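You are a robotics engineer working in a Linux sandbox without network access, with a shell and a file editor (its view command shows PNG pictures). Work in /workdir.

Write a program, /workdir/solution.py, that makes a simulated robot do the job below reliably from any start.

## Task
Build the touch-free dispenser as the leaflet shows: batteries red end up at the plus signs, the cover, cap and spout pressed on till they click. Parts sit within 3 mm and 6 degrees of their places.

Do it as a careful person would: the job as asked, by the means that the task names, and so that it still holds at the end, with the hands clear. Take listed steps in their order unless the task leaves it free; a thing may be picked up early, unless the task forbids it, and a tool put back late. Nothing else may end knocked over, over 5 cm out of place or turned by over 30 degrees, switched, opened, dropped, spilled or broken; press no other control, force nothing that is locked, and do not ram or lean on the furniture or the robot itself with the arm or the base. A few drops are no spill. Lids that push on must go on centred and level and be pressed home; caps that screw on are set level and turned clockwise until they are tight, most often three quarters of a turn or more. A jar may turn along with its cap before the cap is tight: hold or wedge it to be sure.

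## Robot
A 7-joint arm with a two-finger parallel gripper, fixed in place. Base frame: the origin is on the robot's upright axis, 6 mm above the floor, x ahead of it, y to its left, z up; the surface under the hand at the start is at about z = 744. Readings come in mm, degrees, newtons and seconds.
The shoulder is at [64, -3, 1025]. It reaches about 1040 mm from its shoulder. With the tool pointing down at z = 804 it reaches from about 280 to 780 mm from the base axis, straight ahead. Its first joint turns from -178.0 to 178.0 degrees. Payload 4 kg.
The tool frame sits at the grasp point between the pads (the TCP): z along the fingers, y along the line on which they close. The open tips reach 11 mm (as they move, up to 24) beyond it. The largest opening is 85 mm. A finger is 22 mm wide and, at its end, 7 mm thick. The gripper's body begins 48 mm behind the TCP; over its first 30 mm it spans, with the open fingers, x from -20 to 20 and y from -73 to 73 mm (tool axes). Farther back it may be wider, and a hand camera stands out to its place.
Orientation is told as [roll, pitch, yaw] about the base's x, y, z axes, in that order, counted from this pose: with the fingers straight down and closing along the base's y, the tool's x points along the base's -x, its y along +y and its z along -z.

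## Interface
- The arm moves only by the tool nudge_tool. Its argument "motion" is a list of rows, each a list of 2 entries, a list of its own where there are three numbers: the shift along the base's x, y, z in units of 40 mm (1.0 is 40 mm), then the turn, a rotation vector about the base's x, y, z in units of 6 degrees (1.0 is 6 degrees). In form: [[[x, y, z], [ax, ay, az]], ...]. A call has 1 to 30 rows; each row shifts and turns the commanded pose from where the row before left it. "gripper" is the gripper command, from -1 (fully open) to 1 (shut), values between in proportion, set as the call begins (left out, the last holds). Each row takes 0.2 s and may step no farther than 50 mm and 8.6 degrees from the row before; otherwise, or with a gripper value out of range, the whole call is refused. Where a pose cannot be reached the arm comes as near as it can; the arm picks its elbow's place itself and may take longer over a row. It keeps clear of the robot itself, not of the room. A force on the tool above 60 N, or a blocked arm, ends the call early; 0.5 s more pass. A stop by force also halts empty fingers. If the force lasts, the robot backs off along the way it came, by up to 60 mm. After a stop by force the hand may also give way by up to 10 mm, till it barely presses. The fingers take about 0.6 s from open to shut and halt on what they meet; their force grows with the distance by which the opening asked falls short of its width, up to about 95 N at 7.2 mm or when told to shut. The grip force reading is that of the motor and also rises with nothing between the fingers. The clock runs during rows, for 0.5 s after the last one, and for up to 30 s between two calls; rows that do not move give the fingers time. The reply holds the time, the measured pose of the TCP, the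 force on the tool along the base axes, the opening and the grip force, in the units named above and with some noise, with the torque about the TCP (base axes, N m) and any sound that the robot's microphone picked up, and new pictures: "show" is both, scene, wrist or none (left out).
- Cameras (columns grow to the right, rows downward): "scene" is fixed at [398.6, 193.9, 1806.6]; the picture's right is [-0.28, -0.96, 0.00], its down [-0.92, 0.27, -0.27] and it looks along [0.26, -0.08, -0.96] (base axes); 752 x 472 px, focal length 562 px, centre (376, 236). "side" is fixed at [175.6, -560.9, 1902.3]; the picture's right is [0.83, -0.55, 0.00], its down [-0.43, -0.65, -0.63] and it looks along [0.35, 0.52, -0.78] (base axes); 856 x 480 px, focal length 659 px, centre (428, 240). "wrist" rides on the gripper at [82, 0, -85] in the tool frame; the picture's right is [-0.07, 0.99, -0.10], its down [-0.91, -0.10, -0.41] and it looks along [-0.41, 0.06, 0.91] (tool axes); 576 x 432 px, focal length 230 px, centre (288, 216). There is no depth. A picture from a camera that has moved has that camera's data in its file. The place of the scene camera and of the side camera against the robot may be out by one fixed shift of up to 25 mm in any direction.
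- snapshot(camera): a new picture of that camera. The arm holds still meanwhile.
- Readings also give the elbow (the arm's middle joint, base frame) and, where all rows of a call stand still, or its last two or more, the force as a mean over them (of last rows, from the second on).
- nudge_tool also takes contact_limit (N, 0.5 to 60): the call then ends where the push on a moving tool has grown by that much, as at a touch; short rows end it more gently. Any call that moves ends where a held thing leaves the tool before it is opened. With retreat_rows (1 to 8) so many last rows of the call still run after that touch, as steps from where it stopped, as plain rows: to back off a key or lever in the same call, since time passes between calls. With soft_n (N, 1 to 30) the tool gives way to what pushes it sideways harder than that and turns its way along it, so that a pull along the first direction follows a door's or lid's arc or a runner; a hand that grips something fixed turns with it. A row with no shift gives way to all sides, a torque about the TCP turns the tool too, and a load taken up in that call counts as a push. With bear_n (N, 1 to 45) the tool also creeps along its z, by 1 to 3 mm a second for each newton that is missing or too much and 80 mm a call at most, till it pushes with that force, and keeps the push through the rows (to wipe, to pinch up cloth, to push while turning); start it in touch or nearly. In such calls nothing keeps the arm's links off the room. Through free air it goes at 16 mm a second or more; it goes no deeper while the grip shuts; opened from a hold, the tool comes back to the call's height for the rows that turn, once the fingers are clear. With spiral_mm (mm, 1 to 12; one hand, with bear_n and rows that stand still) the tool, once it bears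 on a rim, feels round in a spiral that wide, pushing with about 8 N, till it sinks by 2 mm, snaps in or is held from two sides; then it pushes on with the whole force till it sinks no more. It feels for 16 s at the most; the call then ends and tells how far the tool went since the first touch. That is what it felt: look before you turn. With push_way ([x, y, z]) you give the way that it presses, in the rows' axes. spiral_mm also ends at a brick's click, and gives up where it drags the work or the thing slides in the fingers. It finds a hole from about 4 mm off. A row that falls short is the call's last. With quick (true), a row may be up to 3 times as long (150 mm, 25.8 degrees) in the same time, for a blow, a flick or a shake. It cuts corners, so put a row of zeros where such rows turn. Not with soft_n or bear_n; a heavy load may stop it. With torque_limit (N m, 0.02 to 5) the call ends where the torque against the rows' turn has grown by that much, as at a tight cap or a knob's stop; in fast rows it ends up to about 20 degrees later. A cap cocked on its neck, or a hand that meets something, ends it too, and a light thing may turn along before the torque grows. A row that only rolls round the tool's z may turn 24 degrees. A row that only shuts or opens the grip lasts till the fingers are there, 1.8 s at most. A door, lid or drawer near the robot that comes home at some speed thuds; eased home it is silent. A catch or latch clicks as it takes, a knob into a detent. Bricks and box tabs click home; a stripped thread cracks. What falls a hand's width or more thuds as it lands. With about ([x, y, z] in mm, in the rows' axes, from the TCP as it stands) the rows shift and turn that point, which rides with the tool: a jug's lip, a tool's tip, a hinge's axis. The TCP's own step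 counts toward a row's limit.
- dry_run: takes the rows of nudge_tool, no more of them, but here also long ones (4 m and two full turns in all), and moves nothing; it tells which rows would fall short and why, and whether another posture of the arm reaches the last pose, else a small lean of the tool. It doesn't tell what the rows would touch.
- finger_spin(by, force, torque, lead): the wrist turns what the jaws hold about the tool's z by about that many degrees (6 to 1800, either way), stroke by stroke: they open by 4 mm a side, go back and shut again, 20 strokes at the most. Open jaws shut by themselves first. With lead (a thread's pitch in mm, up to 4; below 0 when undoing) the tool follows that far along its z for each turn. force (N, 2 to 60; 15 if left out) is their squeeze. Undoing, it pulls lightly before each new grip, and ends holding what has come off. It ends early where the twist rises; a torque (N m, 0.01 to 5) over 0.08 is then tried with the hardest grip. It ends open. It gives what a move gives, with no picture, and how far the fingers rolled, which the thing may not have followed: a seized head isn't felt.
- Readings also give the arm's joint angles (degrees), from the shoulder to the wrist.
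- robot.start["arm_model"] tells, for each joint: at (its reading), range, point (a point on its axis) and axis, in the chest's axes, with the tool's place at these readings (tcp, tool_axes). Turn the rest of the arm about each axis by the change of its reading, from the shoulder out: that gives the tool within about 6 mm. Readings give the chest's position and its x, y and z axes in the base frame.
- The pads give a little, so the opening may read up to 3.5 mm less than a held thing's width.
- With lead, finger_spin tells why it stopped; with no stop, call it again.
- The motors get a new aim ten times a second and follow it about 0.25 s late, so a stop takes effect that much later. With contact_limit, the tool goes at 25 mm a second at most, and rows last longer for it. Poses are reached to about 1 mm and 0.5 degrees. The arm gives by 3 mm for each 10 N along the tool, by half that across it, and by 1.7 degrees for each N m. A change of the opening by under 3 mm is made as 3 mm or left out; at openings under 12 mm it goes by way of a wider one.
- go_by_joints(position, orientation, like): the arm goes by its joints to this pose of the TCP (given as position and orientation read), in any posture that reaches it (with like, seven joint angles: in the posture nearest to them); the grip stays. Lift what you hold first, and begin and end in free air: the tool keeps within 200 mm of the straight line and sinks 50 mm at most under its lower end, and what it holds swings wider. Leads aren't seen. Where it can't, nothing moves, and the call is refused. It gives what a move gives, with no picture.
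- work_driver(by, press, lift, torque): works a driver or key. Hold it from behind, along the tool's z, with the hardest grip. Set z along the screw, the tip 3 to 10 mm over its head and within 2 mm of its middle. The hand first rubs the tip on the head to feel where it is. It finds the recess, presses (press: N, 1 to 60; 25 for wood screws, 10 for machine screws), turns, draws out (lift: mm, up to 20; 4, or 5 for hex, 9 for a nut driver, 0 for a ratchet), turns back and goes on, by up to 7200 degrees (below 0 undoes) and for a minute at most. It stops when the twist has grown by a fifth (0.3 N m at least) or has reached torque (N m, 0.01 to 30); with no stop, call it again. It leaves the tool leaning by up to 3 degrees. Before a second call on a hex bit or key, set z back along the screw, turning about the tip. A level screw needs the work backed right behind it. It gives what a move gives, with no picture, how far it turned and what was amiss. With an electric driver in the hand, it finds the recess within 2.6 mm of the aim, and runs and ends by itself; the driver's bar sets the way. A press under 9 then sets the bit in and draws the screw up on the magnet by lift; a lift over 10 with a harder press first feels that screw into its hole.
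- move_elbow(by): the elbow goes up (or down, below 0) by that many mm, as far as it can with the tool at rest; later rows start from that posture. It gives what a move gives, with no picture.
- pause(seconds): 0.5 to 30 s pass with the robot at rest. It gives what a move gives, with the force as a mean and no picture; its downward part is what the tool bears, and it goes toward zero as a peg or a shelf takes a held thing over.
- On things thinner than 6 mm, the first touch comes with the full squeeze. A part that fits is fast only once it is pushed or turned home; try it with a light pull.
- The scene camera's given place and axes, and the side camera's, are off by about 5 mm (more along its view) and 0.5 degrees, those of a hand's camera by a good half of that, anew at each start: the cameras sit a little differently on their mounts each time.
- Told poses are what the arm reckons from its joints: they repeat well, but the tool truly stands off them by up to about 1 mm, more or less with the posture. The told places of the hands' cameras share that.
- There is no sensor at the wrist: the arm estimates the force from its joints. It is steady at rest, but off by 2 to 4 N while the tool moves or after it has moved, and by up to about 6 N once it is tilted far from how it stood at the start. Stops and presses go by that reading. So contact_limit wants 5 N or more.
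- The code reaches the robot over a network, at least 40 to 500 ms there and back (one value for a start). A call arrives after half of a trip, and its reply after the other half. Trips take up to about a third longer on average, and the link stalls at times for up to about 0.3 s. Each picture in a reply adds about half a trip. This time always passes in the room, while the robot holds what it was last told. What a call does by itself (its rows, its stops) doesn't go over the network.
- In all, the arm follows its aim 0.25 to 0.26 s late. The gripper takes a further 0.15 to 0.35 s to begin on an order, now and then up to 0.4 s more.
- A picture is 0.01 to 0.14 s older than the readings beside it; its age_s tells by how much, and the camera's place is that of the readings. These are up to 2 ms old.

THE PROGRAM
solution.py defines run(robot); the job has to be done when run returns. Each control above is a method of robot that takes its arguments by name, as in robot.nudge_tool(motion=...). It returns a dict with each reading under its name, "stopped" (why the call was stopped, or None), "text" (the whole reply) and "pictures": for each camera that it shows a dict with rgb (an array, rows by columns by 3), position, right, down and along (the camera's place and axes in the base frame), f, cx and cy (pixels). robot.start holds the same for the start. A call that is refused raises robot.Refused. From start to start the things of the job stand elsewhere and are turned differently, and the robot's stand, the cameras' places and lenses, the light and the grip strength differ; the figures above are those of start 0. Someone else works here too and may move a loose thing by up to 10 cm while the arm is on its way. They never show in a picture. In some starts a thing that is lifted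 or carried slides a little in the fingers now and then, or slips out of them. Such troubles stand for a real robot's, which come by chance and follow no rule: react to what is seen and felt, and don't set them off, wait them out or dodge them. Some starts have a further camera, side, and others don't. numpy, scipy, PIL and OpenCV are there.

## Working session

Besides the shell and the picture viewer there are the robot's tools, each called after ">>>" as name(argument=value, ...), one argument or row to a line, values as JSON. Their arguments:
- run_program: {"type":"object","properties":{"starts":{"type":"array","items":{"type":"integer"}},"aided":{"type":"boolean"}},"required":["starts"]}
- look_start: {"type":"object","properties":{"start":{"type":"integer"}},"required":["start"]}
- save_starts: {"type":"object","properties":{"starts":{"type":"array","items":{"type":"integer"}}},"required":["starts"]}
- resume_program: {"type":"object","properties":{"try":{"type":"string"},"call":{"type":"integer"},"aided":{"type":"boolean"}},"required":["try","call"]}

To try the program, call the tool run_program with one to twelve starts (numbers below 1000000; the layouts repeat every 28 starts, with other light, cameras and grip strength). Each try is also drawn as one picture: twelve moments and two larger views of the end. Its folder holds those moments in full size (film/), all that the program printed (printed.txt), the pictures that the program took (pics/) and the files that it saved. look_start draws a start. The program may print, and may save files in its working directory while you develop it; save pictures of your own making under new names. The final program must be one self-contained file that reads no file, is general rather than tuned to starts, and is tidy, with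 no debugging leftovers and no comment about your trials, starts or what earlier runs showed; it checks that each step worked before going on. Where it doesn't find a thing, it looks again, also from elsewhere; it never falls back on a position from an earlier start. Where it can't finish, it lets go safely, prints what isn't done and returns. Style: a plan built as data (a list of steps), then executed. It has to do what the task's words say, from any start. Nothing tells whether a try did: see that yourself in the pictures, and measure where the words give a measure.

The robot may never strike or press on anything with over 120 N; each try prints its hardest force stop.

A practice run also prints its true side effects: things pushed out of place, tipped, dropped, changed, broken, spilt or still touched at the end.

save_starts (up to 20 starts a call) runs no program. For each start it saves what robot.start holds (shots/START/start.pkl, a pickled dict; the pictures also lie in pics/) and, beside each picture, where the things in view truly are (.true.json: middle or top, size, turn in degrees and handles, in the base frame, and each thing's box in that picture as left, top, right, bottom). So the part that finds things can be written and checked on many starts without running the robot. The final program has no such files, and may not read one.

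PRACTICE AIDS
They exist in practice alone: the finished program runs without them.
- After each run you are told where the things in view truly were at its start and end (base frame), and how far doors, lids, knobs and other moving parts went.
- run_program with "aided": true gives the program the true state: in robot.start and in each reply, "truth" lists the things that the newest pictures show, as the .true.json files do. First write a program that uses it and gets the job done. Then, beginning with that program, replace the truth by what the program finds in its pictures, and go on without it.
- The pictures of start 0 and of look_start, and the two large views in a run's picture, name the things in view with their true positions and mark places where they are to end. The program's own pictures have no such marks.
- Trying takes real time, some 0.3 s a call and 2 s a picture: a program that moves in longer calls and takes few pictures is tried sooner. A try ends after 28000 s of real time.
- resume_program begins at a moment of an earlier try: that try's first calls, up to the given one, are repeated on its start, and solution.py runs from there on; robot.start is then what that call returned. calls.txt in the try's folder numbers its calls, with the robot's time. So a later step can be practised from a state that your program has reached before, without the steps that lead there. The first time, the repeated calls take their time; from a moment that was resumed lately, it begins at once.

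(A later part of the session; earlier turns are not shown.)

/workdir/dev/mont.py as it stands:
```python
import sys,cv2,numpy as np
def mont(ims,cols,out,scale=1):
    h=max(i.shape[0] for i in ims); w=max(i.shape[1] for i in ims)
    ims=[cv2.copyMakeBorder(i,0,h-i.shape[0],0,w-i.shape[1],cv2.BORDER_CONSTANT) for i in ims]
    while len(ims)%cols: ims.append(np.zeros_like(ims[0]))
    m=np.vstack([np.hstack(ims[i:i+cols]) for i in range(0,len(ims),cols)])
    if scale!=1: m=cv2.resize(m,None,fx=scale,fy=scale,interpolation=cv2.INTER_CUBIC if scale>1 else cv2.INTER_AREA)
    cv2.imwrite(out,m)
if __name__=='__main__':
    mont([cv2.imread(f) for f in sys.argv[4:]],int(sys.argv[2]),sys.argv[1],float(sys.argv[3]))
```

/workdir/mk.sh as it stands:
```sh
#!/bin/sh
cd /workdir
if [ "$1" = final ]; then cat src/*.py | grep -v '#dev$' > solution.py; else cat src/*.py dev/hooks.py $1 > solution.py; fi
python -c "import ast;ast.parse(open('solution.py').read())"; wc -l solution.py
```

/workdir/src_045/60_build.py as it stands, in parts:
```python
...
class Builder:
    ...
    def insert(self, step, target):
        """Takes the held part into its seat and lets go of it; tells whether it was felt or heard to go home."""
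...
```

>>> run_program(
  starts=[181,182,183,184,185,186,187,188,189,190,191,192],
)

```text
start 181: the program ran to its end; ended at 945 s after 408 calls; force stops 0; side effects: none; picture: runs/045_start181/film.png
truly, at the start (base frame, mm): dispenser base middle [593.0, 25.0, 785.0], turned -103.0 degrees; battery middle [551.0, 355.0, 786.0], turned 20.0 degrees; battery middle [578.0, 304.0, 786.0], turned 55.0 degrees; battery middle [552.0, 295.0, 786.0], turned -176.0 degrees; battery middle [519.0, 278.0, 786.0], turned -87.0 degrees; drip grille middle [672.0, 222.0, 770.0], turned -48.0 degrees; pump cartridge middle [598.0, 228.0, 797.0], turned 65.0 degrees; soap tank middle [719.0, 285.0, 809.0], turned 128.0 degrees; tank strainer middle [505.0, 208.0, 780.0], turned -144.0 degrees; battery cover middle [624.0, 317.0, 768.0], turned -79.0 degrees; tank cap middle [573.0, 187.0, 774.0], turned -55.0 degrees; dispenser spout middle [657.0, 161.0, 794.0], turned -110.0 degrees; dispenser parts tray middle [625.0, 255.0, 770.0], turned -110.0 degrees; white spray button middle [735.0, 434.0, 867.0], slid to -0.0 (shut 0.0, open 5.0); spray hood middle [735.0, 434.0, 863.0], turned -69.0 degrees; spray top middle [735.0, 434.0, 810.0], turned -69.0 degrees
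truly, at the end (base frame, mm): dispenser base middle [591.0, 24.0, 785.0], turned -103.0 degrees; battery middle [676.0, 13.0, 799.0], turned 97.0 degrees; battery middle [668.0, -21.0, 799.0], turned 131.0 degrees; battery middle [680.0, 30.0, 799.0], turned -100.0 degrees; battery middle [672.0, -4.0, 799.0], turned 50.0 degrees; drip grille middle [526.0, 40.0, 771.0], turned -104.0 degrees; pump cartridge middle [580.0, 28.0, 814.0], turned -103.0 degrees; soap tank middle [629.0, 16.0, 838.0], turned 77.0 degrees; tank strainer middle [630.0, 16.0, 876.0], turned -7.0 degrees; battery cover middle [674.0, 5.0, 821.0], turned -104.0 degrees; tank cap middle [629.0, 16.0, 886.0], turned -3.0 degrees; dispenser spout middle [555.0, 34.0, 871.0], turned -103.0 degrees; dispenser parts tray middle [625.0, 256.0, 770.0], turned -110.0 degrees; jar lid middle [562.0, -168.0, 786.0], turned 50.0 degrees
truly, parts that move: white spray button slides from 0 (shut) to 5 (open) mm: -0 at the start, -0 to -0 on the way, -0 at the end; blue spray button slides from 0 (shut) to 5 (open) mm: -0 at the start, -0 to -0 on the way, -0 at the end
battery 2: the battery is not in the fingers
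grille: the grille is not in the fingers
The dispenser is built.

start 182: the program ran to its end; ended at 777 s after 337 calls; force stops 0; side effects: none; picture: runs/045_start182/film.png
truly, at the start (base frame, mm): dispenser base middle [678.0, 115.0, 784.0], turned -96.0 degrees; battery middle [546.0, 450.0, 784.0], turned -28.0 degrees; battery middle [572.0, 413.0, 784.0], turned -147.0 degrees; battery middle [571.0, 378.0, 785.0], turned -105.0 degrees; battery middle [571.0, 343.0, 785.0], turned -10.0 degrees; drip grille middle [715.0, 338.0, 767.0], turned 6.0 degrees; pump cartridge middle [616.0, 330.0, 796.0], turned 89.0 degrees; soap tank middle [740.0, 425.0, 810.0], turned -121.0 degrees; tank strainer middle [550.0, 296.0, 779.0], turned -54.0 degrees; battery cover middle [637.0, 395.0, 766.0], turned -156.0 degrees; tank cap middle [644.0, 282.0, 772.0], turned -96.0 degrees; dispenser spout middle [726.0, 280.0, 793.0], turned -91.0 degrees; bottle cap middle [669.0, -185.0, 835.0], turned -81.0 degrees; jar lid middle [652.0, -78.0, 783.0], turned 58.0 degrees; travel jar middle [652.0, -78.0, 770.0], turned 58.0 degrees; medium travel bottle middle [669.0, -185.0, 797.0], turned -81.0 degrees
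truly, at the end (base frame, mm): dispenser base middle [678.0, 115.0, 784.0], turned -96.0 degrees; battery middle [767.0, 78.0, 799.0], turned 86.0 degrees; battery middle [771.0, 115.0, 799.0], turned -94.0 degrees; battery middle [769.0, 96.0, 799.0], turned -21.0 degrees; battery middle [772.0, 134.0, 799.0], turned -16.0 degrees; drip grille middle [606.0, 122.0, 769.0], turned 84.0 degrees; pump cartridge middle [666.0, 117.0, 815.0], turned -95.0 degrees; soap tank middle [720.0, 111.0, 841.0], turned -96.0 degrees; tank strainer middle [720.0, 111.0, 882.0], turned 1.0 degrees; battery cover middle [769.0, 106.0, 822.0], turned -96.0 degrees; tank cap middle [720.0, 111.0, 892.0], turned -42.0 degrees; dispenser spout middle [638.0, 119.0, 876.0], turned -96.0 degrees; dispenser parts tray middle [660.0, 365.0, 768.0], turned -91.0 degrees
truly, parts that move: white spray button slides from 0 (shut) to 5 (open) mm: -0 at the start, -0 to -0 on the way, -0 at the end; blue spray button slides from 0 (shut) to 5 (open) mm: -0 at the start, -0 to -0 on the way, -0 at the end
The dispenser is built.

start 183: the program ran to its end; ended at 1991 s after 647 calls; force stops 0; side effects: none; picture: runs/045_start183/film.png
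truly, at the start (base frame, mm): dispenser base middle [621.0, 76.0, 788.0], turned -99.0 degrees; battery middle [546.0, 388.0, 789.0], turned 77.0 degrees; battery middle [545.0, 352.0, 789.0], turned -87.0 degrees; battery middle [545.0, 317.0, 789.0], turned -59.0 degrees; battery middle [545.0, 281.0, 789.0], turned -78.0 degrees; drip grille middle [696.0, 288.0, 771.0], turned 16.0 degrees; pump cartridge middle [584.0, 279.0, 800.0], turned -4.0 degrees; soap tank middle [713.0, 365.0, 814.0], turned -9.0 degrees; tank strainer middle [531.0, 211.0, 783.0], turned 31.0 degrees; battery cover middle [600.0, 360.0, 770.0], turned -116.0 degrees; tank cap middle [602.0, 228.0, 776.0], turned -146.0 degrees; dispenser spout middle [700.0, 219.0, 798.0], turned -91.0 degrees; jar lid middle [587.0, -115.0, 787.0], turned 21.0 degrees; travel jar middle [587.0, -115.0, 774.0], turned 21.0 degrees; dispenser parts tray middle [634.0, 303.0, 772.0], turned -91.0 degrees; sponge middle [692.0, -115.0, 774.0]
truly, at the end (base frame, mm): dispenser base middle [621.0, 76.0, 788.0], turned -99.0 degrees; battery middle [707.0, 34.0, 803.0], turned 159.0 degrees; battery middle [713.0, 71.0, 803.0], turned 39.0 degrees; battery middle [716.0, 90.0, 803.0], turned 81.0 degrees; battery middle [710.0, 53.0, 803.0], turned 18.0 degrees; drip grille middle [550.0, 88.0, 773.0], turned 81.0 degrees; pump cartridge middle [608.0, 78.0, 819.0], turned -99.0 degrees; soap tank middle [662.0, 69.0, 845.0], turned 81.0 degrees; tank strainer middle [434.0, 158.0, 774.0], turned -8.0 degrees; battery cover middle [711.0, 62.0, 826.0], turned -99.0 degrees; tank cap middle [662.0, 69.0, 896.0], turned -45.0 degrees; dispenser spout middle [580.0, 82.0, 880.0], turned -99.0 degrees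; dispenser parts tray middle [634.0, 303.0, 772.0], turned -91.0 degrees
truly, parts that move: white spray button slides from 0 (shut) to 5 (open) mm: -0 at the start, -0 to -0 on the way, -0 at the end; blue spray button slides from 0 (shut) to 5 (open) mm: -0 at the start, -0 to -0 on the way, -0 at the end
grille: something near the grille is not where it was
grille: the grille is not in the fingers
strainer: the strainer is not in the fingers
strainer: the strainer is not where it was
strainer: the strainer does not go in
strainer: the strainer does not go in
strainer: the strainer does not go in
strainer: the strainer does not go in
strainer: the strainer does not go in
cap: the cap does not go in
cap: the cap does not go in
The dispenser is built.

start 184: the program ran to its end; ended at 666 s after 326 calls; force stops 0; side effects: none; picture: runs/045_start184/film.png
truly, at the start (base frame, mm): dispenser base middle [613.0, 144.0, 774.0], turned 69.0 degrees; battery middle [545.0, 459.0, 774.0], turned 152.0 degrees; battery middle [550.0, 425.0, 774.0], turned -24.0 degrees; battery middle [556.0, 391.0, 774.0], turned 76.0 degrees; battery middle [561.0, 357.0, 774.0], turned 47.0 degrees; drip grille middle [711.0, 397.0, 757.0], turned -160.0 degrees; pump cartridge middle [626.0, 371.0, 785.0], turned -173.0 degrees; soap tank middle [694.0, 475.0, 798.0], turned -118.0 degrees; tank strainer middle [552.0, 300.0, 768.0], turned -130.0 degrees; battery cover middle [616.0, 426.0, 756.0], turned -147.0 degrees; tank cap middle [624.0, 315.0, 762.0], turned 72.0 degrees; dispenser spout middle [718.0, 322.0, 783.0], turned -81.0 degrees; bottle cap middle [622.0, -153.0, 826.0], turned -137.0 degrees; medium travel bottle middle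 [622.0, -153.0, 787.0], turned -137.0 degrees; bottle cap middle [704.0, -142.0, 826.0], turned -63.0 degrees; jar lid middle [607.0, -22.0, 774.0], turned 25.0 degrees
truly, at the end (base frame, mm): dispenser base middle [613.0, 144.0, 774.0], turned 69.0 degrees; battery middle [539.0, 201.0, 788.0], turned 45.0 degrees; battery middle [533.0, 183.0, 788.0], turned -157.0 degrees; battery middle [521.0, 149.0, 788.0], turned 26.0 degrees; drip grille middle [678.0, 118.0, 759.0], turned 69.0 degrees; pump cartridge middle [624.0, 139.0, 803.0], turned 69.0 degrees; soap tank middle [576.0, 158.0, 828.0], turned -111.0 degrees; tank strainer middle [576.0, 159.0, 868.0], turned -150.0 degrees; battery cover middle [530.0, 175.0, 810.0], turned -111.0 degrees; tank cap middle [576.0, 158.0, 878.0], turned 37.0 degrees; dispenser spout middle [649.0, 130.0, 862.0], turned 69.0 degrees; dispenser parts tray middle [642.0, 392.0, 758.0], turned -81.0 degrees
truly, parts that move: white spray button slides from 0 (shut) to 5 (open) mm: -0 at the start, -0 to -0 on the way, -0 at the end; blue spray button slides from 0 (shut) to 5 (open) mm: -0 at the start, -0 to -0 on the way, -0 at the end
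The dispenser is built.

start 185: the program ran to its end; ended at 732 s after 333 calls; force stops 0; side effects: none; picture: runs/045_start185/film.png
truly, at the start (base frame, mm): dispenser base middle [622.0, -30.0, 786.0], turned -107.0 degrees; battery middle [649.0, 310.0, 787.0], turned -12.0 degrees; battery middle [634.0, 279.0, 787.0], turned 68.0 degrees; battery middle [620.0, 248.0, 787.0], turned 13.0 degrees; battery middle [605.0, 218.0, 787.0], turned 145.0 degrees; drip grille middle [734.0, 164.0, 770.0], turned 115.0 degrees; pump cartridge middle [657.0, 183.0, 798.0], turned 176.0 degrees; soap tank middle [788.0, 223.0, 811.0], turned 130.0 degrees; tank strainer middle [566.0, 156.0, 781.0], turned -90.0 degrees; battery cover middle [687.0, 241.0, 769.0], turned -16.0 degrees; tank cap middle [631.0, 136.0, 775.0], turned 102.0 degrees; dispenser spout middle [715.0, 101.0, 795.0], turned -116.0 degrees; jar lid middle [603.0, -226.0, 786.0], turned -40.0 degrees; travel jar middle [603.0, -226.0, 773.0], turned -40.0 degrees; bottle cap middle [626.0, -361.0, 839.0], turned -145.0 degrees; medium travel bottle middle [626.0, -361.0, 800.0], turned -145.0 degrees
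truly, at the end (base frame, mm): dispenser base middle [623.0, -30.0, 786.0], turned -107.0 degrees; battery middle [697.0, -82.0, 800.0], turned 61.0 degrees; battery middle [709.0, -47.0, 800.0], turned 155.0 degrees; battery middle [703.0, -64.0, 800.0], turned 146.0 degrees; battery middle [714.0, -29.0, 800.0], turned -83.0 degrees; drip grille middle [557.0, -9.0, 772.0], turned 73.0 degrees; pump cartridge middle [611.0, -26.0, 816.0], turned -108.0 degrees; soap tank middle [661.0, -42.0, 841.0], turned 73.0 degrees; tank strainer middle [661.0, -42.0, 880.0], turned 43.0 degrees; battery cover middle [706.0, -56.0, 823.0], turned 73.0 degrees; tank cap middle [661.0, -42.0, 890.0], turned -111.0 degrees; dispenser spout middle [586.0, -18.0, 874.0], turned -107.0 degrees; dispenser parts tray middle [691.0, 201.0, 770.0], turned -115.0 degrees
truly, parts that move: white spray button slides from 0 (shut) to 5 (open) mm: -0 at the start, -0 to -0 on the way, -0 at the end; blue spray button slides from 0 (shut) to 5 (open) mm: -0 at the start, -0 to -0 on the way, -0 at the end
The dispenser is built.

start 186: the program ran to its end; ended at 628 s after 317 calls; force stops 0; side effects: none; picture: runs/045_start186/film.png
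truly, at the start (base frame, mm): dispenser base middle [613.0, 75.0, 776.0], turned -87.0 degrees; battery middle [554.0, 350.0, 776.0], turned -141.0 degrees; battery middle [583.0, 318.0, 776.0], turned 7.0 degrees; battery middle [568.0, 273.0, 776.0], turned -8.0 degrees; battery middle [597.0, 253.0, 776.0], turned -27.0 degrees; drip grille middle [736.0, 279.0, 759.0], turned -177.0 degrees; pump cartridge middle [635.0, 253.0, 787.0], turned -79.0 degrees; soap tank middle [710.0, 367.0, 800.0], turned -121.0 degrees; tank strainer middle [606.0, 197.0, 770.0], turned 114.0 degrees; battery cover middle [625.0, 324.0, 758.0], turned -57.0 degrees; tank cap middle [666.0, 205.0, 764.0], turned -134.0 degrees; dispenser spout middle [752.0, 228.0, 784.0], turned -78.0 degrees; jar lid middle [605.0, -151.0, 776.0], turned -14.0 degrees; travel jar middle [605.0, -151.0, 763.0], turned -14.0 degrees; bottle cap middle [610.0, -276.0, 828.0], turned -48.0 degrees; dispenser parts tray middle [674.0, 292.0, 760.0], turned -78.0 degrees
truly, at the end (base frame, mm): dispenser base middle [614.0, 75.0, 776.0], turned -87.0 degrees; battery middle [699.0, 88.0, 789.0], turned 131.0 degrees; battery middle [701.0, 52.0, 789.0], turned -80.0 degrees; battery middle [698.0, 105.0, 789.0], turned 144.0 degrees; battery middle [700.0, 69.0, 789.0], turned 96.0 degrees; drip grille middle [545.0, 71.0, 761.0], turned -88.0 degrees; pump cartridge middle [602.0, 74.0, 804.0], turned -87.0 degrees; soap tank middle [653.0, 77.0, 829.0], turned -87.0 degrees; tank strainer middle [653.0, 77.0, 867.0], turned -93.0 degrees; battery cover middle [699.0, 79.0, 811.0], turned 92.0 degrees; tank cap middle [653.0, 77.0, 877.0], turned -116.0 degrees; dispenser spout middle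 [576.0, 73.0, 862.0], turned -87.0 degrees; dispenser parts tray middle [673.0, 292.0, 760.0], turned -78.0 degrees
truly, parts that move: white spray button slides from 0 (shut) to 5 (open) mm: -0 at the start, -0 to -0 on the way, -0 at the end; blue spray button slides from 0 (shut) to 5 (open) mm: -0 at the start, -0 to -0 on the way, -0 at the end
The dispenser is built.

start 187: the program ran to its end; ended at 1013 s after 419 calls; force stops 0; side effects: none; picture: runs/045_start187/film.png
truly, at the start (base frame, mm): dispenser base middle [469.0, -470.0, 776.0], turned 28.0 degrees; battery middle [676.0, -185.0, 776.0], turned -22.0 degrees; battery middle [650.0, -202.0, 776.0], turned 20.0 degrees; battery middle [624.0, -220.0, 776.0], turned -126.0 degrees; battery middle [598.0, -237.0, 776.0], turned -66.0 degrees; drip grille middle [674.0, -336.0, 761.0], turned -151.0 degrees; pump cartridge middle [621.0, -269.0, 787.0], turned -137.0 degrees; soap tank middle [740.0, -326.0, 799.0], turned -70.0 degrees; tank strainer middle [558.0, -261.0, 771.0], turned -107.0 degrees; battery cover middle [695.0, -239.0, 760.0], turned -122.0 degrees; tank cap middle [582.0, -307.0, 765.0], turned 108.0 degrees; dispenser spout middle [630.0, -383.0, 784.0], turned -146.0 degrees; dispenser parts tray middle [659.0, -292.0, 761.0], turned -146.0 degrees; jar lid middle [290.0, -612.0, 778.0], turned -93.0 degrees; travel jar middle [290.0, -612.0, 765.0], turned -93.0 degrees
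truly, at the end (base frame, mm): dispenser base middle [469.0, -470.0, 776.0], turned 28.0 degrees; battery middle [452.0, -387.0, 789.0], turned 7.0 degrees; battery middle [423.0, -403.0, 789.0], turned 52.0 degrees; battery middle [438.0, -394.0, 789.0], turned 24.0 degrees; battery middle [408.0, -411.0, 789.0], turned -159.0 degrees; drip grille middle [500.0, -527.0, 763.0], turned 29.0 degrees; pump cartridge middle [474.0, -481.0, 804.0], turned 29.0 degrees; soap tank middle [452.0, -438.0, 827.0], turned 28.0 degrees; tank strainer middle [452.0, -438.0, 863.0], turned -124.0 degrees; battery cover middle [430.0, -399.0, 810.0], turned 28.0 degrees; tank cap middle [452.0, -438.0, 872.0], turned -29.0 degrees; dispenser spout middle [486.0, -502.0, 858.0], turned 29.0 degrees; dispenser parts tray middle [658.0, -292.0, 761.0], turned -146.0 degrees
truly, parts that move: white spray button slides from 0 (shut) to 5 (open) mm: -0 at the start, -0 to -0 on the way, -0 at the end; blue spray button slides from 0 (shut) to 5 (open) mm: -0 at the start, -0 to -0 on the way, -0 at the end
The dispenser is built.

start 188: the program ran to its end; ended at 664 s after 345 calls; force stops 0; side effects: none; picture: runs/045_start188/film.png
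truly, at the start (base frame, mm): dispenser base middle [636.0, -92.0, 776.0], turned 10.0 degrees; battery middle [643.0, 264.0, 776.0], turned -13.0 degrees; battery middle [645.0, 230.0, 776.0], turned 139.0 degrees; battery middle [622.0, 199.0, 776.0], turned -124.0 degrees; battery middle [623.0, 154.0, 776.0], turned 105.0 degrees; drip grille middle [787.0, 184.0, 760.0], turned -109.0 degrees; pump cartridge middle [701.0, 153.0, 788.0], turned -83.0 degrees; soap tank middle [797.0, 257.0, 800.0], turned -98.0 degrees; tank strainer middle [666.0, 100.0, 771.0], turned -1.0 degrees; battery cover middle [714.0, 219.0, 759.0], turned 12.0 degrees; tank cap middle [719.0, 104.0, 765.0], turned -123.0 degrees; dispenser spout middle [798.0, 113.0, 785.0], turned -87.0 degrees; bottle cap middle [577.0, -397.0, 829.0], turned -53.0 degrees; jar lid middle [581.0, -256.0, 777.0], turned -49.0 degrees; medium travel bottle middle [577.0, -397.0, 790.0], turned -53.0 degrees; travel jar middle [581.0, -256.0, 763.0], turned -49.0 degrees
truly, at the end (base frame, mm): dispenser base middle [636.0, -92.0, 776.0], turned 10.0 degrees; battery middle [612.0, -8.0, 790.0], turned -19.0 degrees; battery middle [648.0, -3.0, 790.0], turned 149.0 degrees; battery middle [595.0, -11.0, 790.0], turned -159.0 degrees; battery middle [631.0, -5.0, 790.0], turned 175.0 degrees; drip grille middle [648.0, -159.0, 762.0], turned -170.0 degrees; pump cartridge middle [639.0, -103.0, 805.0], turned 10.0 degrees; soap tank middle [630.0, -53.0, 830.0], turned -170.0 degrees; tank strainer middle [630.0, -53.0, 869.0], turned -36.0 degrees; battery cover middle [622.0, -7.0, 812.0], turned 9.0 degrees; tank cap middle [630.0, -53.0, 878.0], turned 172.0 degrees; dispenser spout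 middle [644.0, -129.0, 863.0], turned 11.0 degrees; dispenser parts tray middle [731.0, 189.0, 760.0], turned -87.0 degrees
truly, parts that move: white spray button slides from 0 (shut) to 5 (open) mm: -0 at the start, -0 to -0 on the way, -0 at the end; blue spray button slides from 0 (shut) to 5 (open) mm: -0 at the start, -0 to -0 on the way, -0 at the end; soap pump slides from 0 (shut) to 11 (open) mm: -0 at the start, -0 to -0 on the way, -0 at the end; pump swivel turns from 0 (shut) to 360 (open) degrees: 0 at the start, 0 to 0 on the way, 0 at the end
The dispenser is built.

start 189: the program ran to its end; ended at 864 s after 361 calls; force stops 0; side effects: none; picture: runs/045_start189/film.png
truly, at the start (base frame, mm): dispenser base middle [698.0, 17.0, 790.0], turned -76.0 degrees; battery middle [632.0, 315.0, 790.0], turned 149.0 degrees; battery middle [608.0, 273.0, 790.0], turned -107.0 degrees; battery middle [635.0, 243.0, 790.0], turned -115.0 degrees; battery middle [636.0, 207.0, 790.0], turned -98.0 degrees; drip grille middle [770.0, 226.0, 772.0], turned 81.0 degrees; pump cartridge middle [690.0, 203.0, 802.0], turned -21.0 degrees; soap tank middle [805.0, 314.0, 816.0], turned -75.0 degrees; tank strainer middle [625.0, 149.0, 784.0], turned -2.0 degrees; battery cover middle [688.0, 290.0, 771.0], turned 50.0 degrees; tank cap middle [685.0, 138.0, 778.0], turned 149.0 degrees; dispenser spout middle [796.0, 153.0, 799.0], turned -88.0 degrees; white spray button middle [715.0, 431.0, 868.0], slid to -0.0 (shut 0.0, open 5.0); spray hood middle [715.0, 431.0, 865.0], turned -63.0 degrees; spray top middle [715.0, 431.0, 812.0], turned -63.0 degrees; slim spray bottle middle [715.0, 431.0, 804.0], turned -63.0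 degrees
truly, at the end (base frame, mm): dispenser base middle [698.0, 17.0, 790.0], turned -76.0 degrees; battery middle [785.0, 48.0, 805.0], turned 149.0 degrees; battery middle [795.0, 11.0, 805.0], turned -122.0 degrees; battery middle [790.0, 30.0, 805.0], turned -131.0 degrees; battery middle [781.0, 67.0, 805.0], turned -69.0 degrees; drip grille middle [627.0, -1.0, 775.0], turned 104.0 degrees; pump cartridge middle [685.0, 13.0, 821.0], turned -76.0 degrees; soap tank middle [739.0, 26.0, 847.0], turned -76.0 degrees; tank strainer middle [738.0, 26.0, 889.0], turned 57.0 degrees; battery cover middle [788.0, 39.0, 828.0], turned -76.0 degrees; tank cap middle [739.0, 26.0, 899.0], turned 13.0 degrees; dispenser spout middle [658.0, 7.0, 883.0], turned -76.0 degrees; jar lid middle [568.0, -220.0, 788.0], turned 18.0 degrees
truly, parts that move: white spray button slides from 0 (shut) to 5 (open) mm: -0 at the start, -0 to -0 on the way, -0 at the end; blue spray button slides from 0 (shut) to 5 (open) mm: -0 at the start, -0 to -0 on the way, -0 at the end; soap pump slides from 0 (shut) to 11 (open) mm: -0 at the start, -0 to -0 on the way, -0 at the end
The dispenser is built.

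start 190: the program ran to its end; ended at 648 s after 326 calls; force stops 0; side effects: none; picture: runs/045_start190/film.png
truly, at the start (base frame, mm): dispenser base middle [658.0, -33.0, 785.0], turned 19.0 degrees; battery middle [611.0, 321.0, 786.0], turned -47.0 degrees; battery middle [630.0, 274.0, 786.0], turned 3.0 degrees; battery middle [606.0, 262.0, 786.0], turned -52.0 degrees; battery middle [625.0, 210.0, 786.0], turned -108.0 degrees; drip grille middle [766.0, 204.0, 770.0], turned 161.0 degrees; pump cartridge middle [681.0, 217.0, 796.0], turned 169.0 degrees; soap tank middle [780.0, 277.0, 808.0], turned 108.0 degrees; tank strainer middle [609.0, 163.0, 780.0], turned -52.0 degrees; battery cover middle [676.0, 282.0, 769.0], turned -118.0 degrees; tank cap middle [676.0, 147.0, 775.0], turned 110.0 degrees; dispenser spout middle [761.0, 146.0, 794.0], turned -94.0 degrees; dispenser parts tray middle [706.0, 225.0, 770.0], turned -94.0 degrees; white spray button middle [749.0, 427.0, 867.0], slid to -0.0 (shut 0.0, open 5.0); spray hood middle [749.0, 427.0, 864.0], turned 19.0 degrees; spray top middle [749.0, 427.0, 811.0], turned 19.0 degrees
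truly, at the end (base frame, mm): dispenser base middle [658.0, -33.0, 785.0], turned 19.0 degrees; battery middle [655.0, 52.0, 799.0], turned -28.0 degrees; battery middle [623.0, 42.0, 799.0], turned 22.0 degrees; battery middle [640.0, 47.0, 799.0], turned 13.0 degrees; battery middle [607.0, 36.0, 799.0], turned -133.0 degrees; drip grille middle [679.0, -94.0, 772.0], turned -160.0 degrees; pump cartridge middle [663.0, -44.0, 813.0], turned 20.0 degrees; soap tank middle [646.0, 2.0, 837.0], turned 20.0 degrees; tank strainer middle [645.0, 3.0, 873.0], turned -78.0 degrees; battery cover middle [631.0, 44.0, 819.0], turned -161.0 degrees; tank cap middle [646.0, 2.0, 882.0], turned -111.0 degrees; dispenser spout middle [671.0, -68.0, 868.0], turned 20.0 degrees; dispenser parts tray middle [706.0, 225.0, 770.0], turned -94.0 degrees
truly, parts that move: white spray button slides from 0 (shut) to 5 (open) mm: -0 at the start, -0 to -0 on the way, -0 at the end; blue spray button slides from 0 (shut) to 5 (open) mm: -0 at the start, -0 to -0 on the way, -0 at the end
The dispenser is built.

start 191: the program ran to its end; ended at 828 s after 373 calls; force stops 0; side effects: none; picture: runs/045_start191/film.png
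truly, at the start (base frame, mm): dispenser base middle [690.0, -203.0, 777.0], turned 70.0 degrees; battery middle [667.0, 165.0, 777.0], turned 1.0 degrees; battery middle [664.0, 131.0, 777.0], turned -124.0 degrees; battery middle [662.0, 96.0, 777.0], turned 38.0 degrees; battery middle [659.0, 61.0, 777.0], turned 20.0 degrees; drip grille middle [813.0, 53.0, 760.0], turned -58.0 degrees; pump cartridge middle [715.0, 70.0, 789.0], turned -54.0 degrees; soap tank middle [836.0, 147.0, 802.0], turned 62.0 degrees; tank strainer middle [657.0, 20.0, 772.0], turned -39.0 degrees; battery cover middle [731.0, 149.0, 759.0], turned -166.0 degrees; tank cap middle [707.0, -11.0, 765.0], turned 159.0 degrees; dispenser spout middle [807.0, -10.0, 786.0], turned -94.0 degrees; dispenser parts tray middle [748.0, 77.0, 761.0], turned -94.0 degrees; jar lid middle [665.0, -386.0, 776.0], turned -48.0 degrees; travel jar middle [665.0, -386.0, 763.0], turned -48.0 degrees
truly, at the end (base frame, mm): dispenser base middle [690.0, -203.0, 777.0], turned 70.0 degrees; battery middle [602.0, -181.0, 792.0], turned 70.0 degrees; battery middle [616.0, -146.0, 792.0], turned -54.0 degrees; battery middle [609.0, -163.0, 792.0], turned 18.0 degrees; battery middle [596.0, -197.0, 792.0], turned -7.0 degrees; drip grille middle [757.0, -228.0, 762.0], turned 70.0 degrees; pump cartridge middle [701.0, -208.0, 807.0], turned 70.0 degrees; soap tank middle [652.0, -190.0, 833.0], turned 70.0 degrees; tank strainer middle [652.0, -189.0, 873.0], turned -82.0 degrees; battery cover middle [606.0, -172.0, 814.0], turned 70.0 degrees; tank cap middle [652.0, -190.0, 883.0], turned -12.0 degrees; dispenser spout middle [727.0, -217.0, 867.0], turned 70.0 degrees; dispenser parts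 tray middle [747.0, 77.0, 761.0], turned -95.0 degrees
truly, parts that move: white spray button slides from 0 (shut) to 5 (open) mm: -0 at the start, -0 to -0 on the way, -0 at the end; blue spray button slides from 0 (shut) to 5 (open) mm: -0 at the start, -0 to -0 on the way, -0 at the end
The dispenser is built.

start 192: the program ran to its end; ended at 645 s after 317 calls; force stops 0; side effects: none; picture: runs/045_start192/film.png
truly, at the start (base frame, mm): dispenser base middle [666.0, -124.0, 770.0], turned -124.0 degrees; battery middle [668.0, 212.0, 770.0], turned 150.0 degrees; battery middle [640.0, 187.0, 770.0], turned -42.0 degrees; battery middle [614.0, 166.0, 770.0], turned -174.0 degrees; battery middle [608.0, 138.0, 770.0], turned -142.0 degrees; drip grille middle [762.0, 109.0, 754.0], turned 167.0 degrees; pump cartridge middle [694.0, 114.0, 781.0], turned 61.0 degrees; soap tank middle [800.0, 174.0, 793.0], turned -40.0 degrees; tank strainer middle [610.0, 60.0, 765.0], turned 140.0 degrees; battery cover middle [705.0, 165.0, 753.0], turned 13.0 degrees; tank cap middle [676.0, 56.0, 759.0], turned 53.0 degrees; dispenser spout middle [762.0, 48.0, 778.0], turned -99.0 degrees; white spray button middle [731.0, 326.0, 851.0], slid to -0.0 (shut 0.0, open 5.0); spray hood middle [731.0, 326.0, 848.0], turned 21.0 degrees; spray top middle [731.0, 326.0, 795.0], turned 21.0 degrees
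truly, at the end (base frame, mm): dispenser base middle [666.0, -124.0, 770.0], turned -124.0 degrees; battery middle [722.0, -191.0, 783.0], turned -154.0 degrees; battery middle [740.0, -163.0, 783.0], turned 13.0 degrees; battery middle [730.0, -177.0, 783.0], turned -73.0 degrees; battery middle [749.0, -149.0, 783.0], turned 109.0 degrees; drip grille middle [612.0, -87.0, 756.0], turned -124.0 degrees; pump cartridge middle [657.0, -117.0, 798.0], turned -124.0 degrees; soap tank middle [698.0, -144.0, 821.0], turned -124.0 degrees; tank strainer middle [698.0, -144.0, 859.0], turned -75.0 degrees; battery cover middle [735.0, -170.0, 804.0], turned -124.0 degrees; tank cap middle [698.0, -144.0, 868.0], turned -26.0 degrees; dispenser spout middle [636.0, -103.0, 853.0], turned -124.0 degrees; dispenser parts tray middle [713.0, 132.0, 755.0], turned -98.0 degrees; white spray button middle [731.0, 326.0, 851.0], slid to -0.0 (shut 0.0, open 5.0); spray hood middle [731.0, 326.0, 848.0], turned 21.0 degrees
truly, parts that move: white spray button slides from 0 (shut) to 5 (open) mm: -0 at the start, -0 to -0 on the way, -0 at the end; blue spray button slides from 0 (shut) to 5 (open) mm: -0 at the start, -0 to -0 on the way, -0 at the end
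spout: the spout has shifted in the fingers
The dispenser is built.
```

View /workdir/runs/045_start183/film.png

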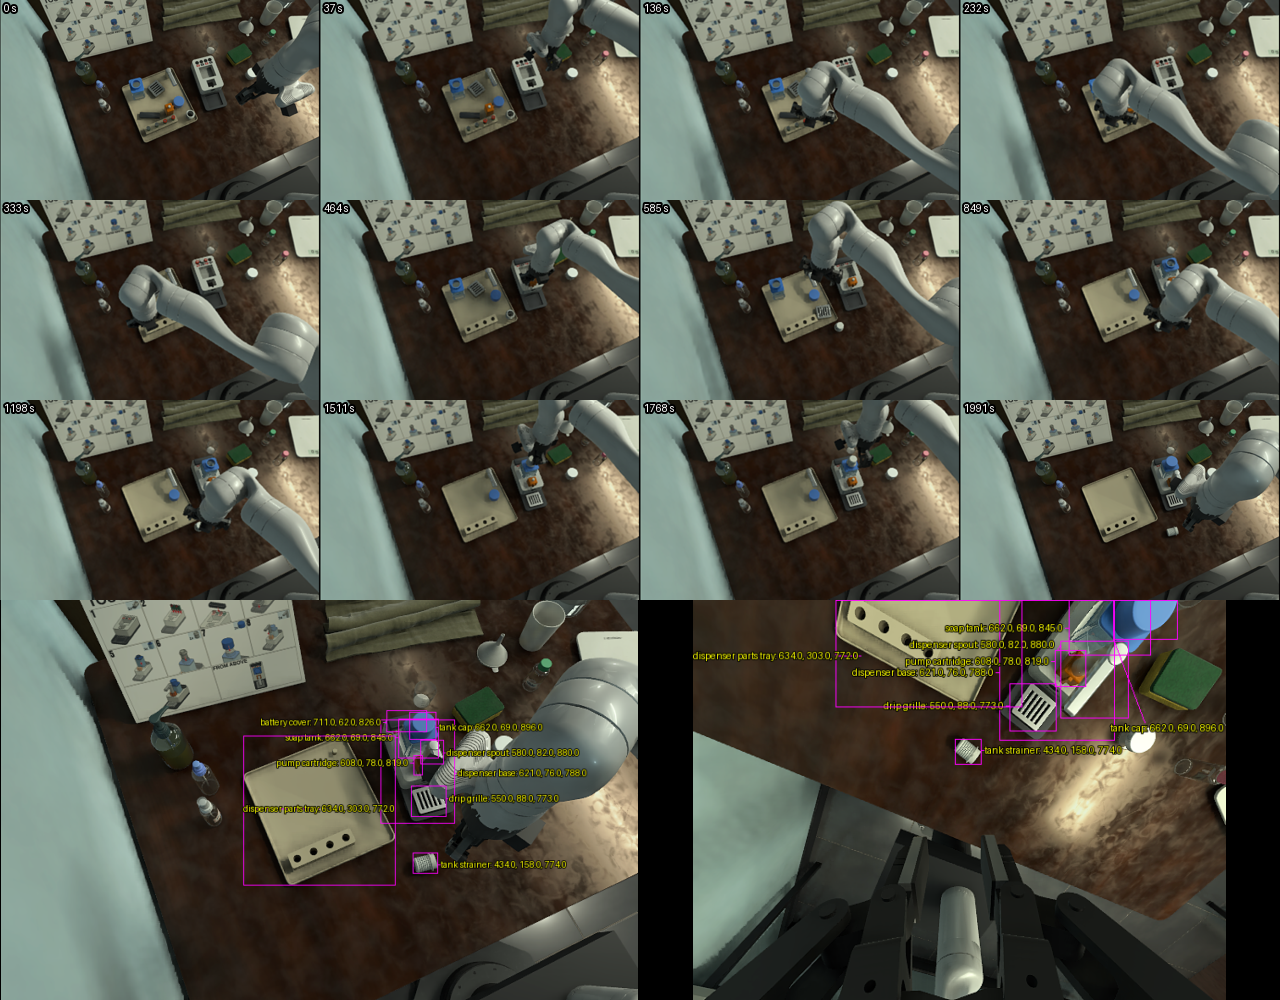

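```bash
cd /workdir && cp -r src src_045; ls runs/045_start183/pics | grep png | tr '\n' ' '; echo; ls runs/045_start184/pics | grep png | tr '\n' ' '; ls runs/045_start183
```

```text
000_scene.png 000_side.png 000_wrist.png 001_scene.png 002_scene.png 006_wrist.png 009_wrist.png 012_wrist.png 015_wrist.png 018_wrist.png 021_wrist.png 023_wrist.png 026_wrist.png 029_wrist.png 031_wrist.png 034_wrist.png 038_wrist.png 040_wrist.png 043_wrist.png 047_wrist.png 050_wrist.png 059_wrist.png 061_wrist.png 068_wrist.png 073_wrist.png 076_wrist.png 084_wrist.png 086_wrist.png 097_wrist.png 101_wrist.png 104_wrist.png 112_wrist.png 114_wrist.png 125_wrist.png 128_wrist.png 132_wrist.png 139_wrist.png 142_wrist.png 148_wrist.png 152_wrist.png 155_wrist.png 162_wrist.png 164_wrist.png 180_wrist.png 183_wrist.png 186_wrist.png 193_wrist.png 195_wrist.png 207_wrist.png 226_wrist.png 229_wrist.png 234_wrist.png 236_wrist.png 238_wrist.png 241_wrist.png 245_wrist.png 254_wrist.png 256_wrist.png 258_wrist.png 262_wrist.png 264_wrist.png 266_wrist.png 270_wrist.png 272_wrist.png 274_wrist.png 277_wrist.png 280_wrist.png 286_wrist.png 288_wrist.png 293_wrist.png 297_wrist.png 300_wrist.png 305_wrist.png 307_wrist.png 315_wrist.png 319_wrist.png 322_wrist.png 329_wrist.png 331_wrist.png 333_wrist.png 336_wrist.png 338_wrist.png 340_wrist.png 344_wrist.png 346_wrist.png 348_wrist.png 352_wrist.png 354_wrist.png 356_wrist.png 359_wrist.png 361_wrist.png 363_wrist.png 366_wrist.png 369_wrist.png 371_wrist.png 373_wrist.png 375_wrist.png 378_wrist.png 380_wrist.png 382_wrist.png 385_wrist.png 389_wrist.png 391_wrist.png 393_wrist.png 396_wrist.png 399_wrist.png 401_wrist.png 404_wrist.png 406_wrist.png 408_wrist.png 411_wrist.png 413_wrist.png 415_wrist.png 418_wrist.png 420_wrist.png 422_wrist.png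 425_wrist.png 427_wrist.png 429_wrist.png 431_wrist.png 434_wrist.png 439_wrist.png 441_wrist.png 454_wrist.png 456_wrist.png 469_wrist.png 471_wrist.png 474_wrist.png 476_wrist.png 485_wrist.png 488_wrist.png 494_wrist.png 496_wrist.png 506_wrist.png 508_wrist.png 520_wrist.png 522_wrist.png 524_wrist.png 527_wrist.png 536_wrist.png 539_wrist.png 546_wrist.png 548_wrist.png 561_wrist.png 563_wrist.png 565_wrist.png 567_wrist.png 575_wrist.png 578_wrist.png 584_wrist.png 586_wrist.png 596_wrist.png 600_wrist.png 603_wrist.png 609_wrist.png 611_wrist.png 619_wrist.png 621_wrist.png 634_wrist.png 636_wrist.png 638_wrist.png 640_wrist.png 647_wrist.png 650_wrist.png 657_wrist.png 659_wrist.png 670_wrist.png 673_wrist.png 676_wrist.png 683_wrist.png 685_wrist.png 699_wrist.png 
000_scene.png 000_side.png 000_wrist.png 001_scene.png 002_scene.png 006_wrist.png 009_wrist.png 012_wrist.png 015_wrist.png 018_wrist.png 021_wrist.png 023_wrist.png 026_wrist.png 030_wrist.png 034_wrist.png 041_wrist.png 044_wrist.png 056_wrist.png 060_wrist.png 064_wrist.png 073_wrist.png 075_wrist.png 083_wrist.png 087_wrist.png 091_wrist.png 099_wrist.png 101_wrist.png 112_wrist.png 116_wrist.png 119_wrist.png 126_wrist.png 129_wrist.png 138_wrist.png 142_wrist.png 145_wrist.png 152_wrist.png 154_wrist.png 171_wrist.png 174_wrist.png 178_wrist.png 186_wrist.png 188_wrist.png 213_wrist.png 233_wrist.png 236_wrist.png 238_wrist.png 243_wrist.png 246_wrist.png 255_wrist.png 257_wrist.png 263_wrist.png 267_wrist.png 270_wrist.png 276_wrist.png 279_wrist.png 288_wrist.png 291_wrist.png 295_wrist.png 301_wrist.png 303_wrist.png 312_wrist.png 316_wrist.png 319_wrist.png 325_wrist.png 327_wrist.png 343_wrist.png 346_wrist.png 349_wrist.png 357_wrist.png 359_wrist.png 367_wrist.png calls.txt
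film
film.png
pics
printed.txt
solution.py
```

```bash
cd /workdir && cat > dev/pm.py <<'E'
import sys,cv2,numpy as np
sys.path.insert(0,'dev')
from mont import mont
run=sys.argv[1]; w=int(sys.argv[2]); ims=[]
for n in sys.argv[3:]:
    im=cv2.imread(f'runs/{run}/pics/{int(n):03d}_wrist.png'); im=cv2.resize((255*(im/255.)**.8).astype(np.uint8),(w,w*3//4),interpolation=cv2.INTER_AREA); cv2.putText(im,n,(3,16),0,.6,(0,255,255),2); ims.append(im)
mont(ims,1600//w,'v/kv.png')
E
python3 dev/pm.py 045_start183 400 229 245 256 319 322 331 366 373 385 399 401 431 434 441 456 476
```

```text
(no output)
```

View /workdir/v/kv.png

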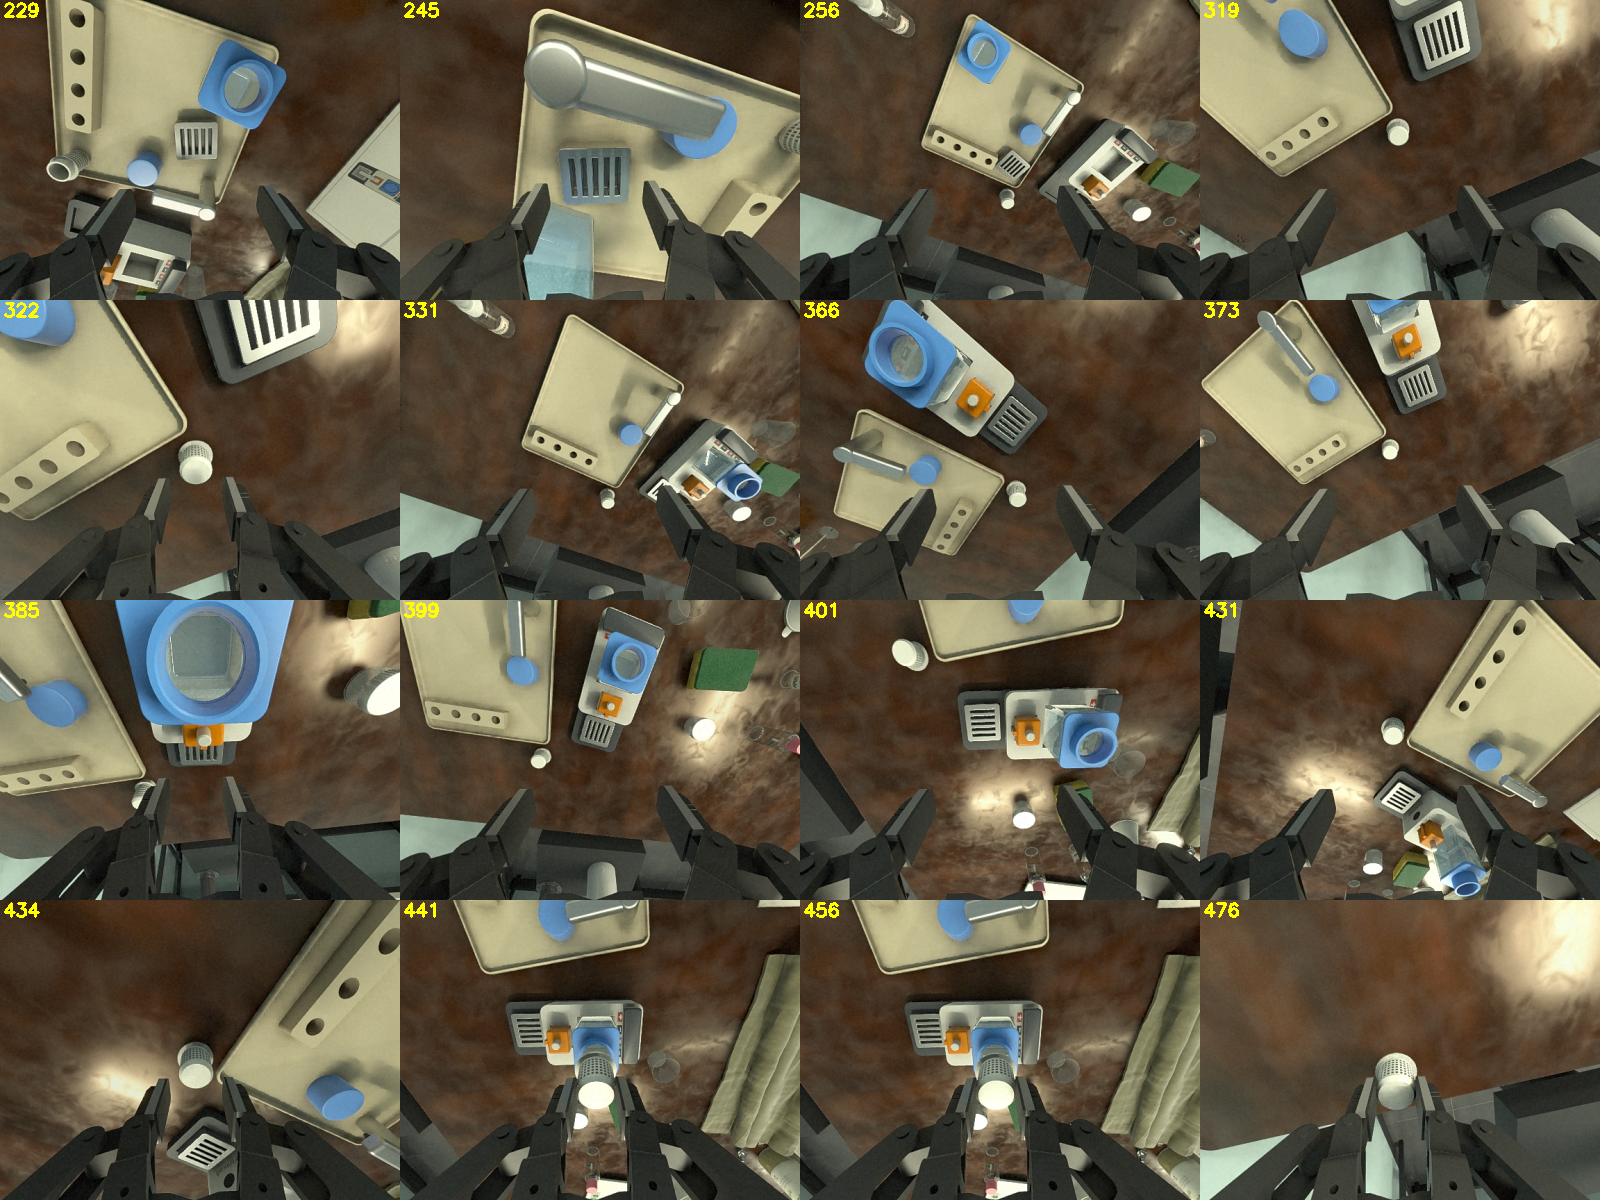

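```bash
cd /workdir && python3 dev/pm.py 045_start183 400 488 496 539 548 578 586 596 600 611 621 636 659; sed -n '535,560p' runs/045_start183/calls.txt | tr '\n' ';'
```

```text
535 1730.1 s nudge_tool;536 1731.0 s nudge_tool;537 1733.4 s nudge_tool;538 1734.4 s nudge_tool;539 1735.5 s nudge_tool;540 1736.5 s nudge_tool;541 1737.6 s nudge_tool;542 1740.2 s nudge_tool;543 1757.5 s nudge_tool;544 1759.2 s nudge_tool;545 1760.4 s nudge_tool;546 1761.4 s nudge_tool;547 1767.6 s nudge_tool;548 1772.7 s nudge_tool;549 1773.5 s nudge_tool;550 1775.2 s nudge_tool;551 1777.6 s nudge_tool;552 1778.5 s nudge_tool;553 1781.1 s nudge_tool;554 1782.4 s nudge_tool;555 1783.2 s nudge_tool;556 1784.9 s nudge_tool;557 1791.3 s nudge_tool;558 1792.2 s nudge_tool;559 1794.2 s nudge_tool;560 1795.1 s nudge_tool;
```

View /workdir/v/kv.png

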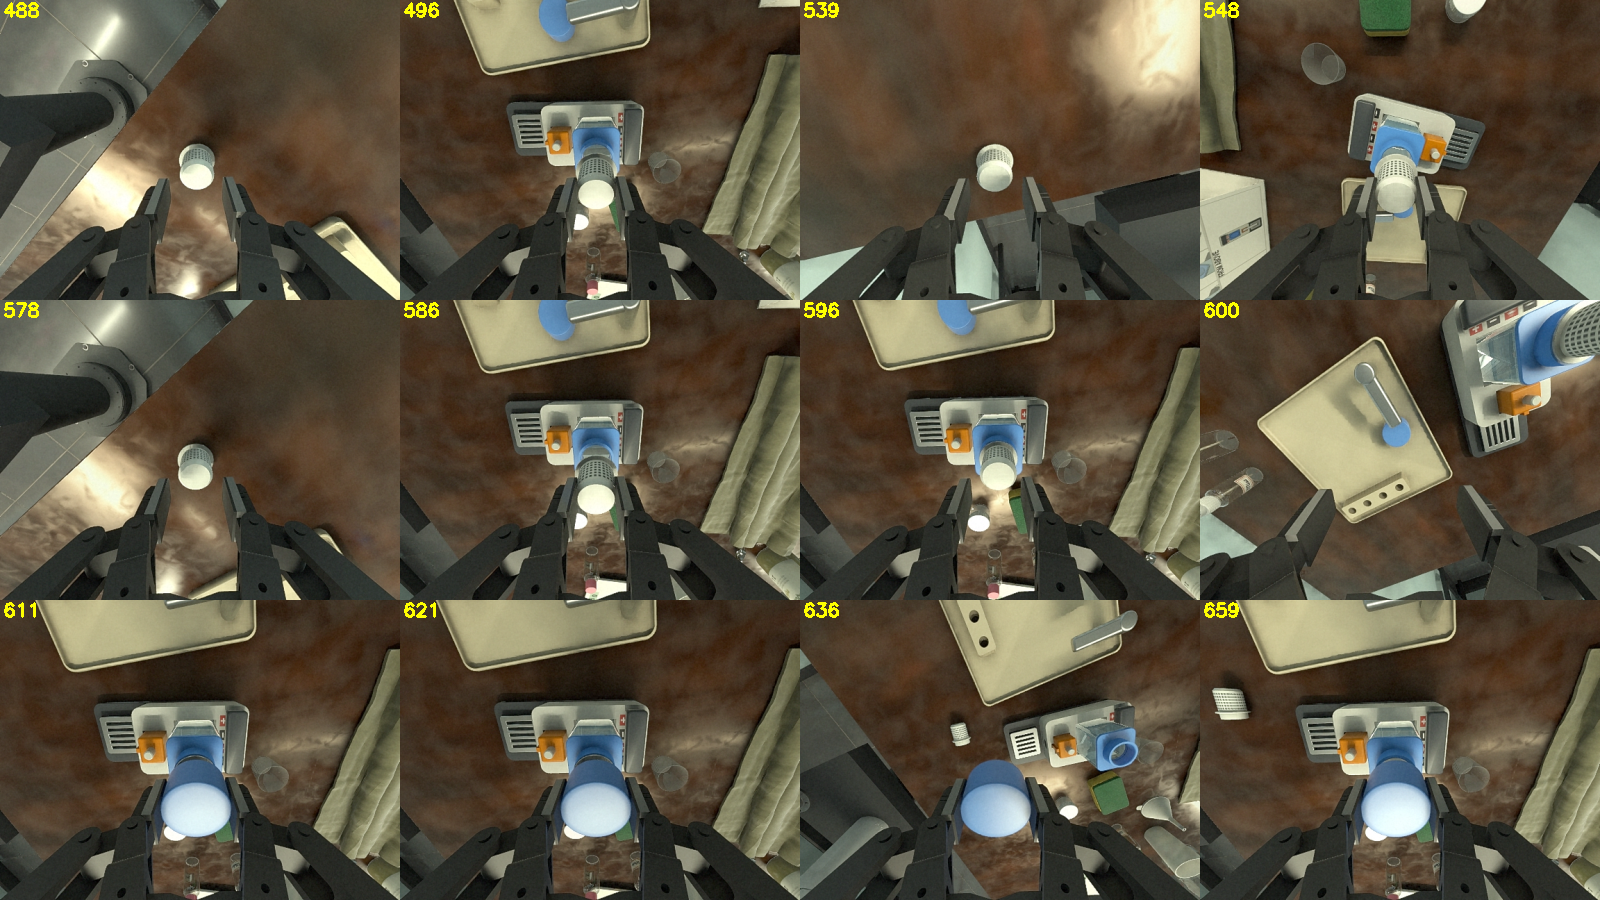

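```bash
cd /workdir && python3 dev/pm.py 045_start184 530 138 152 154 && ./mk.sh
```

```text
1918 solution.py
```

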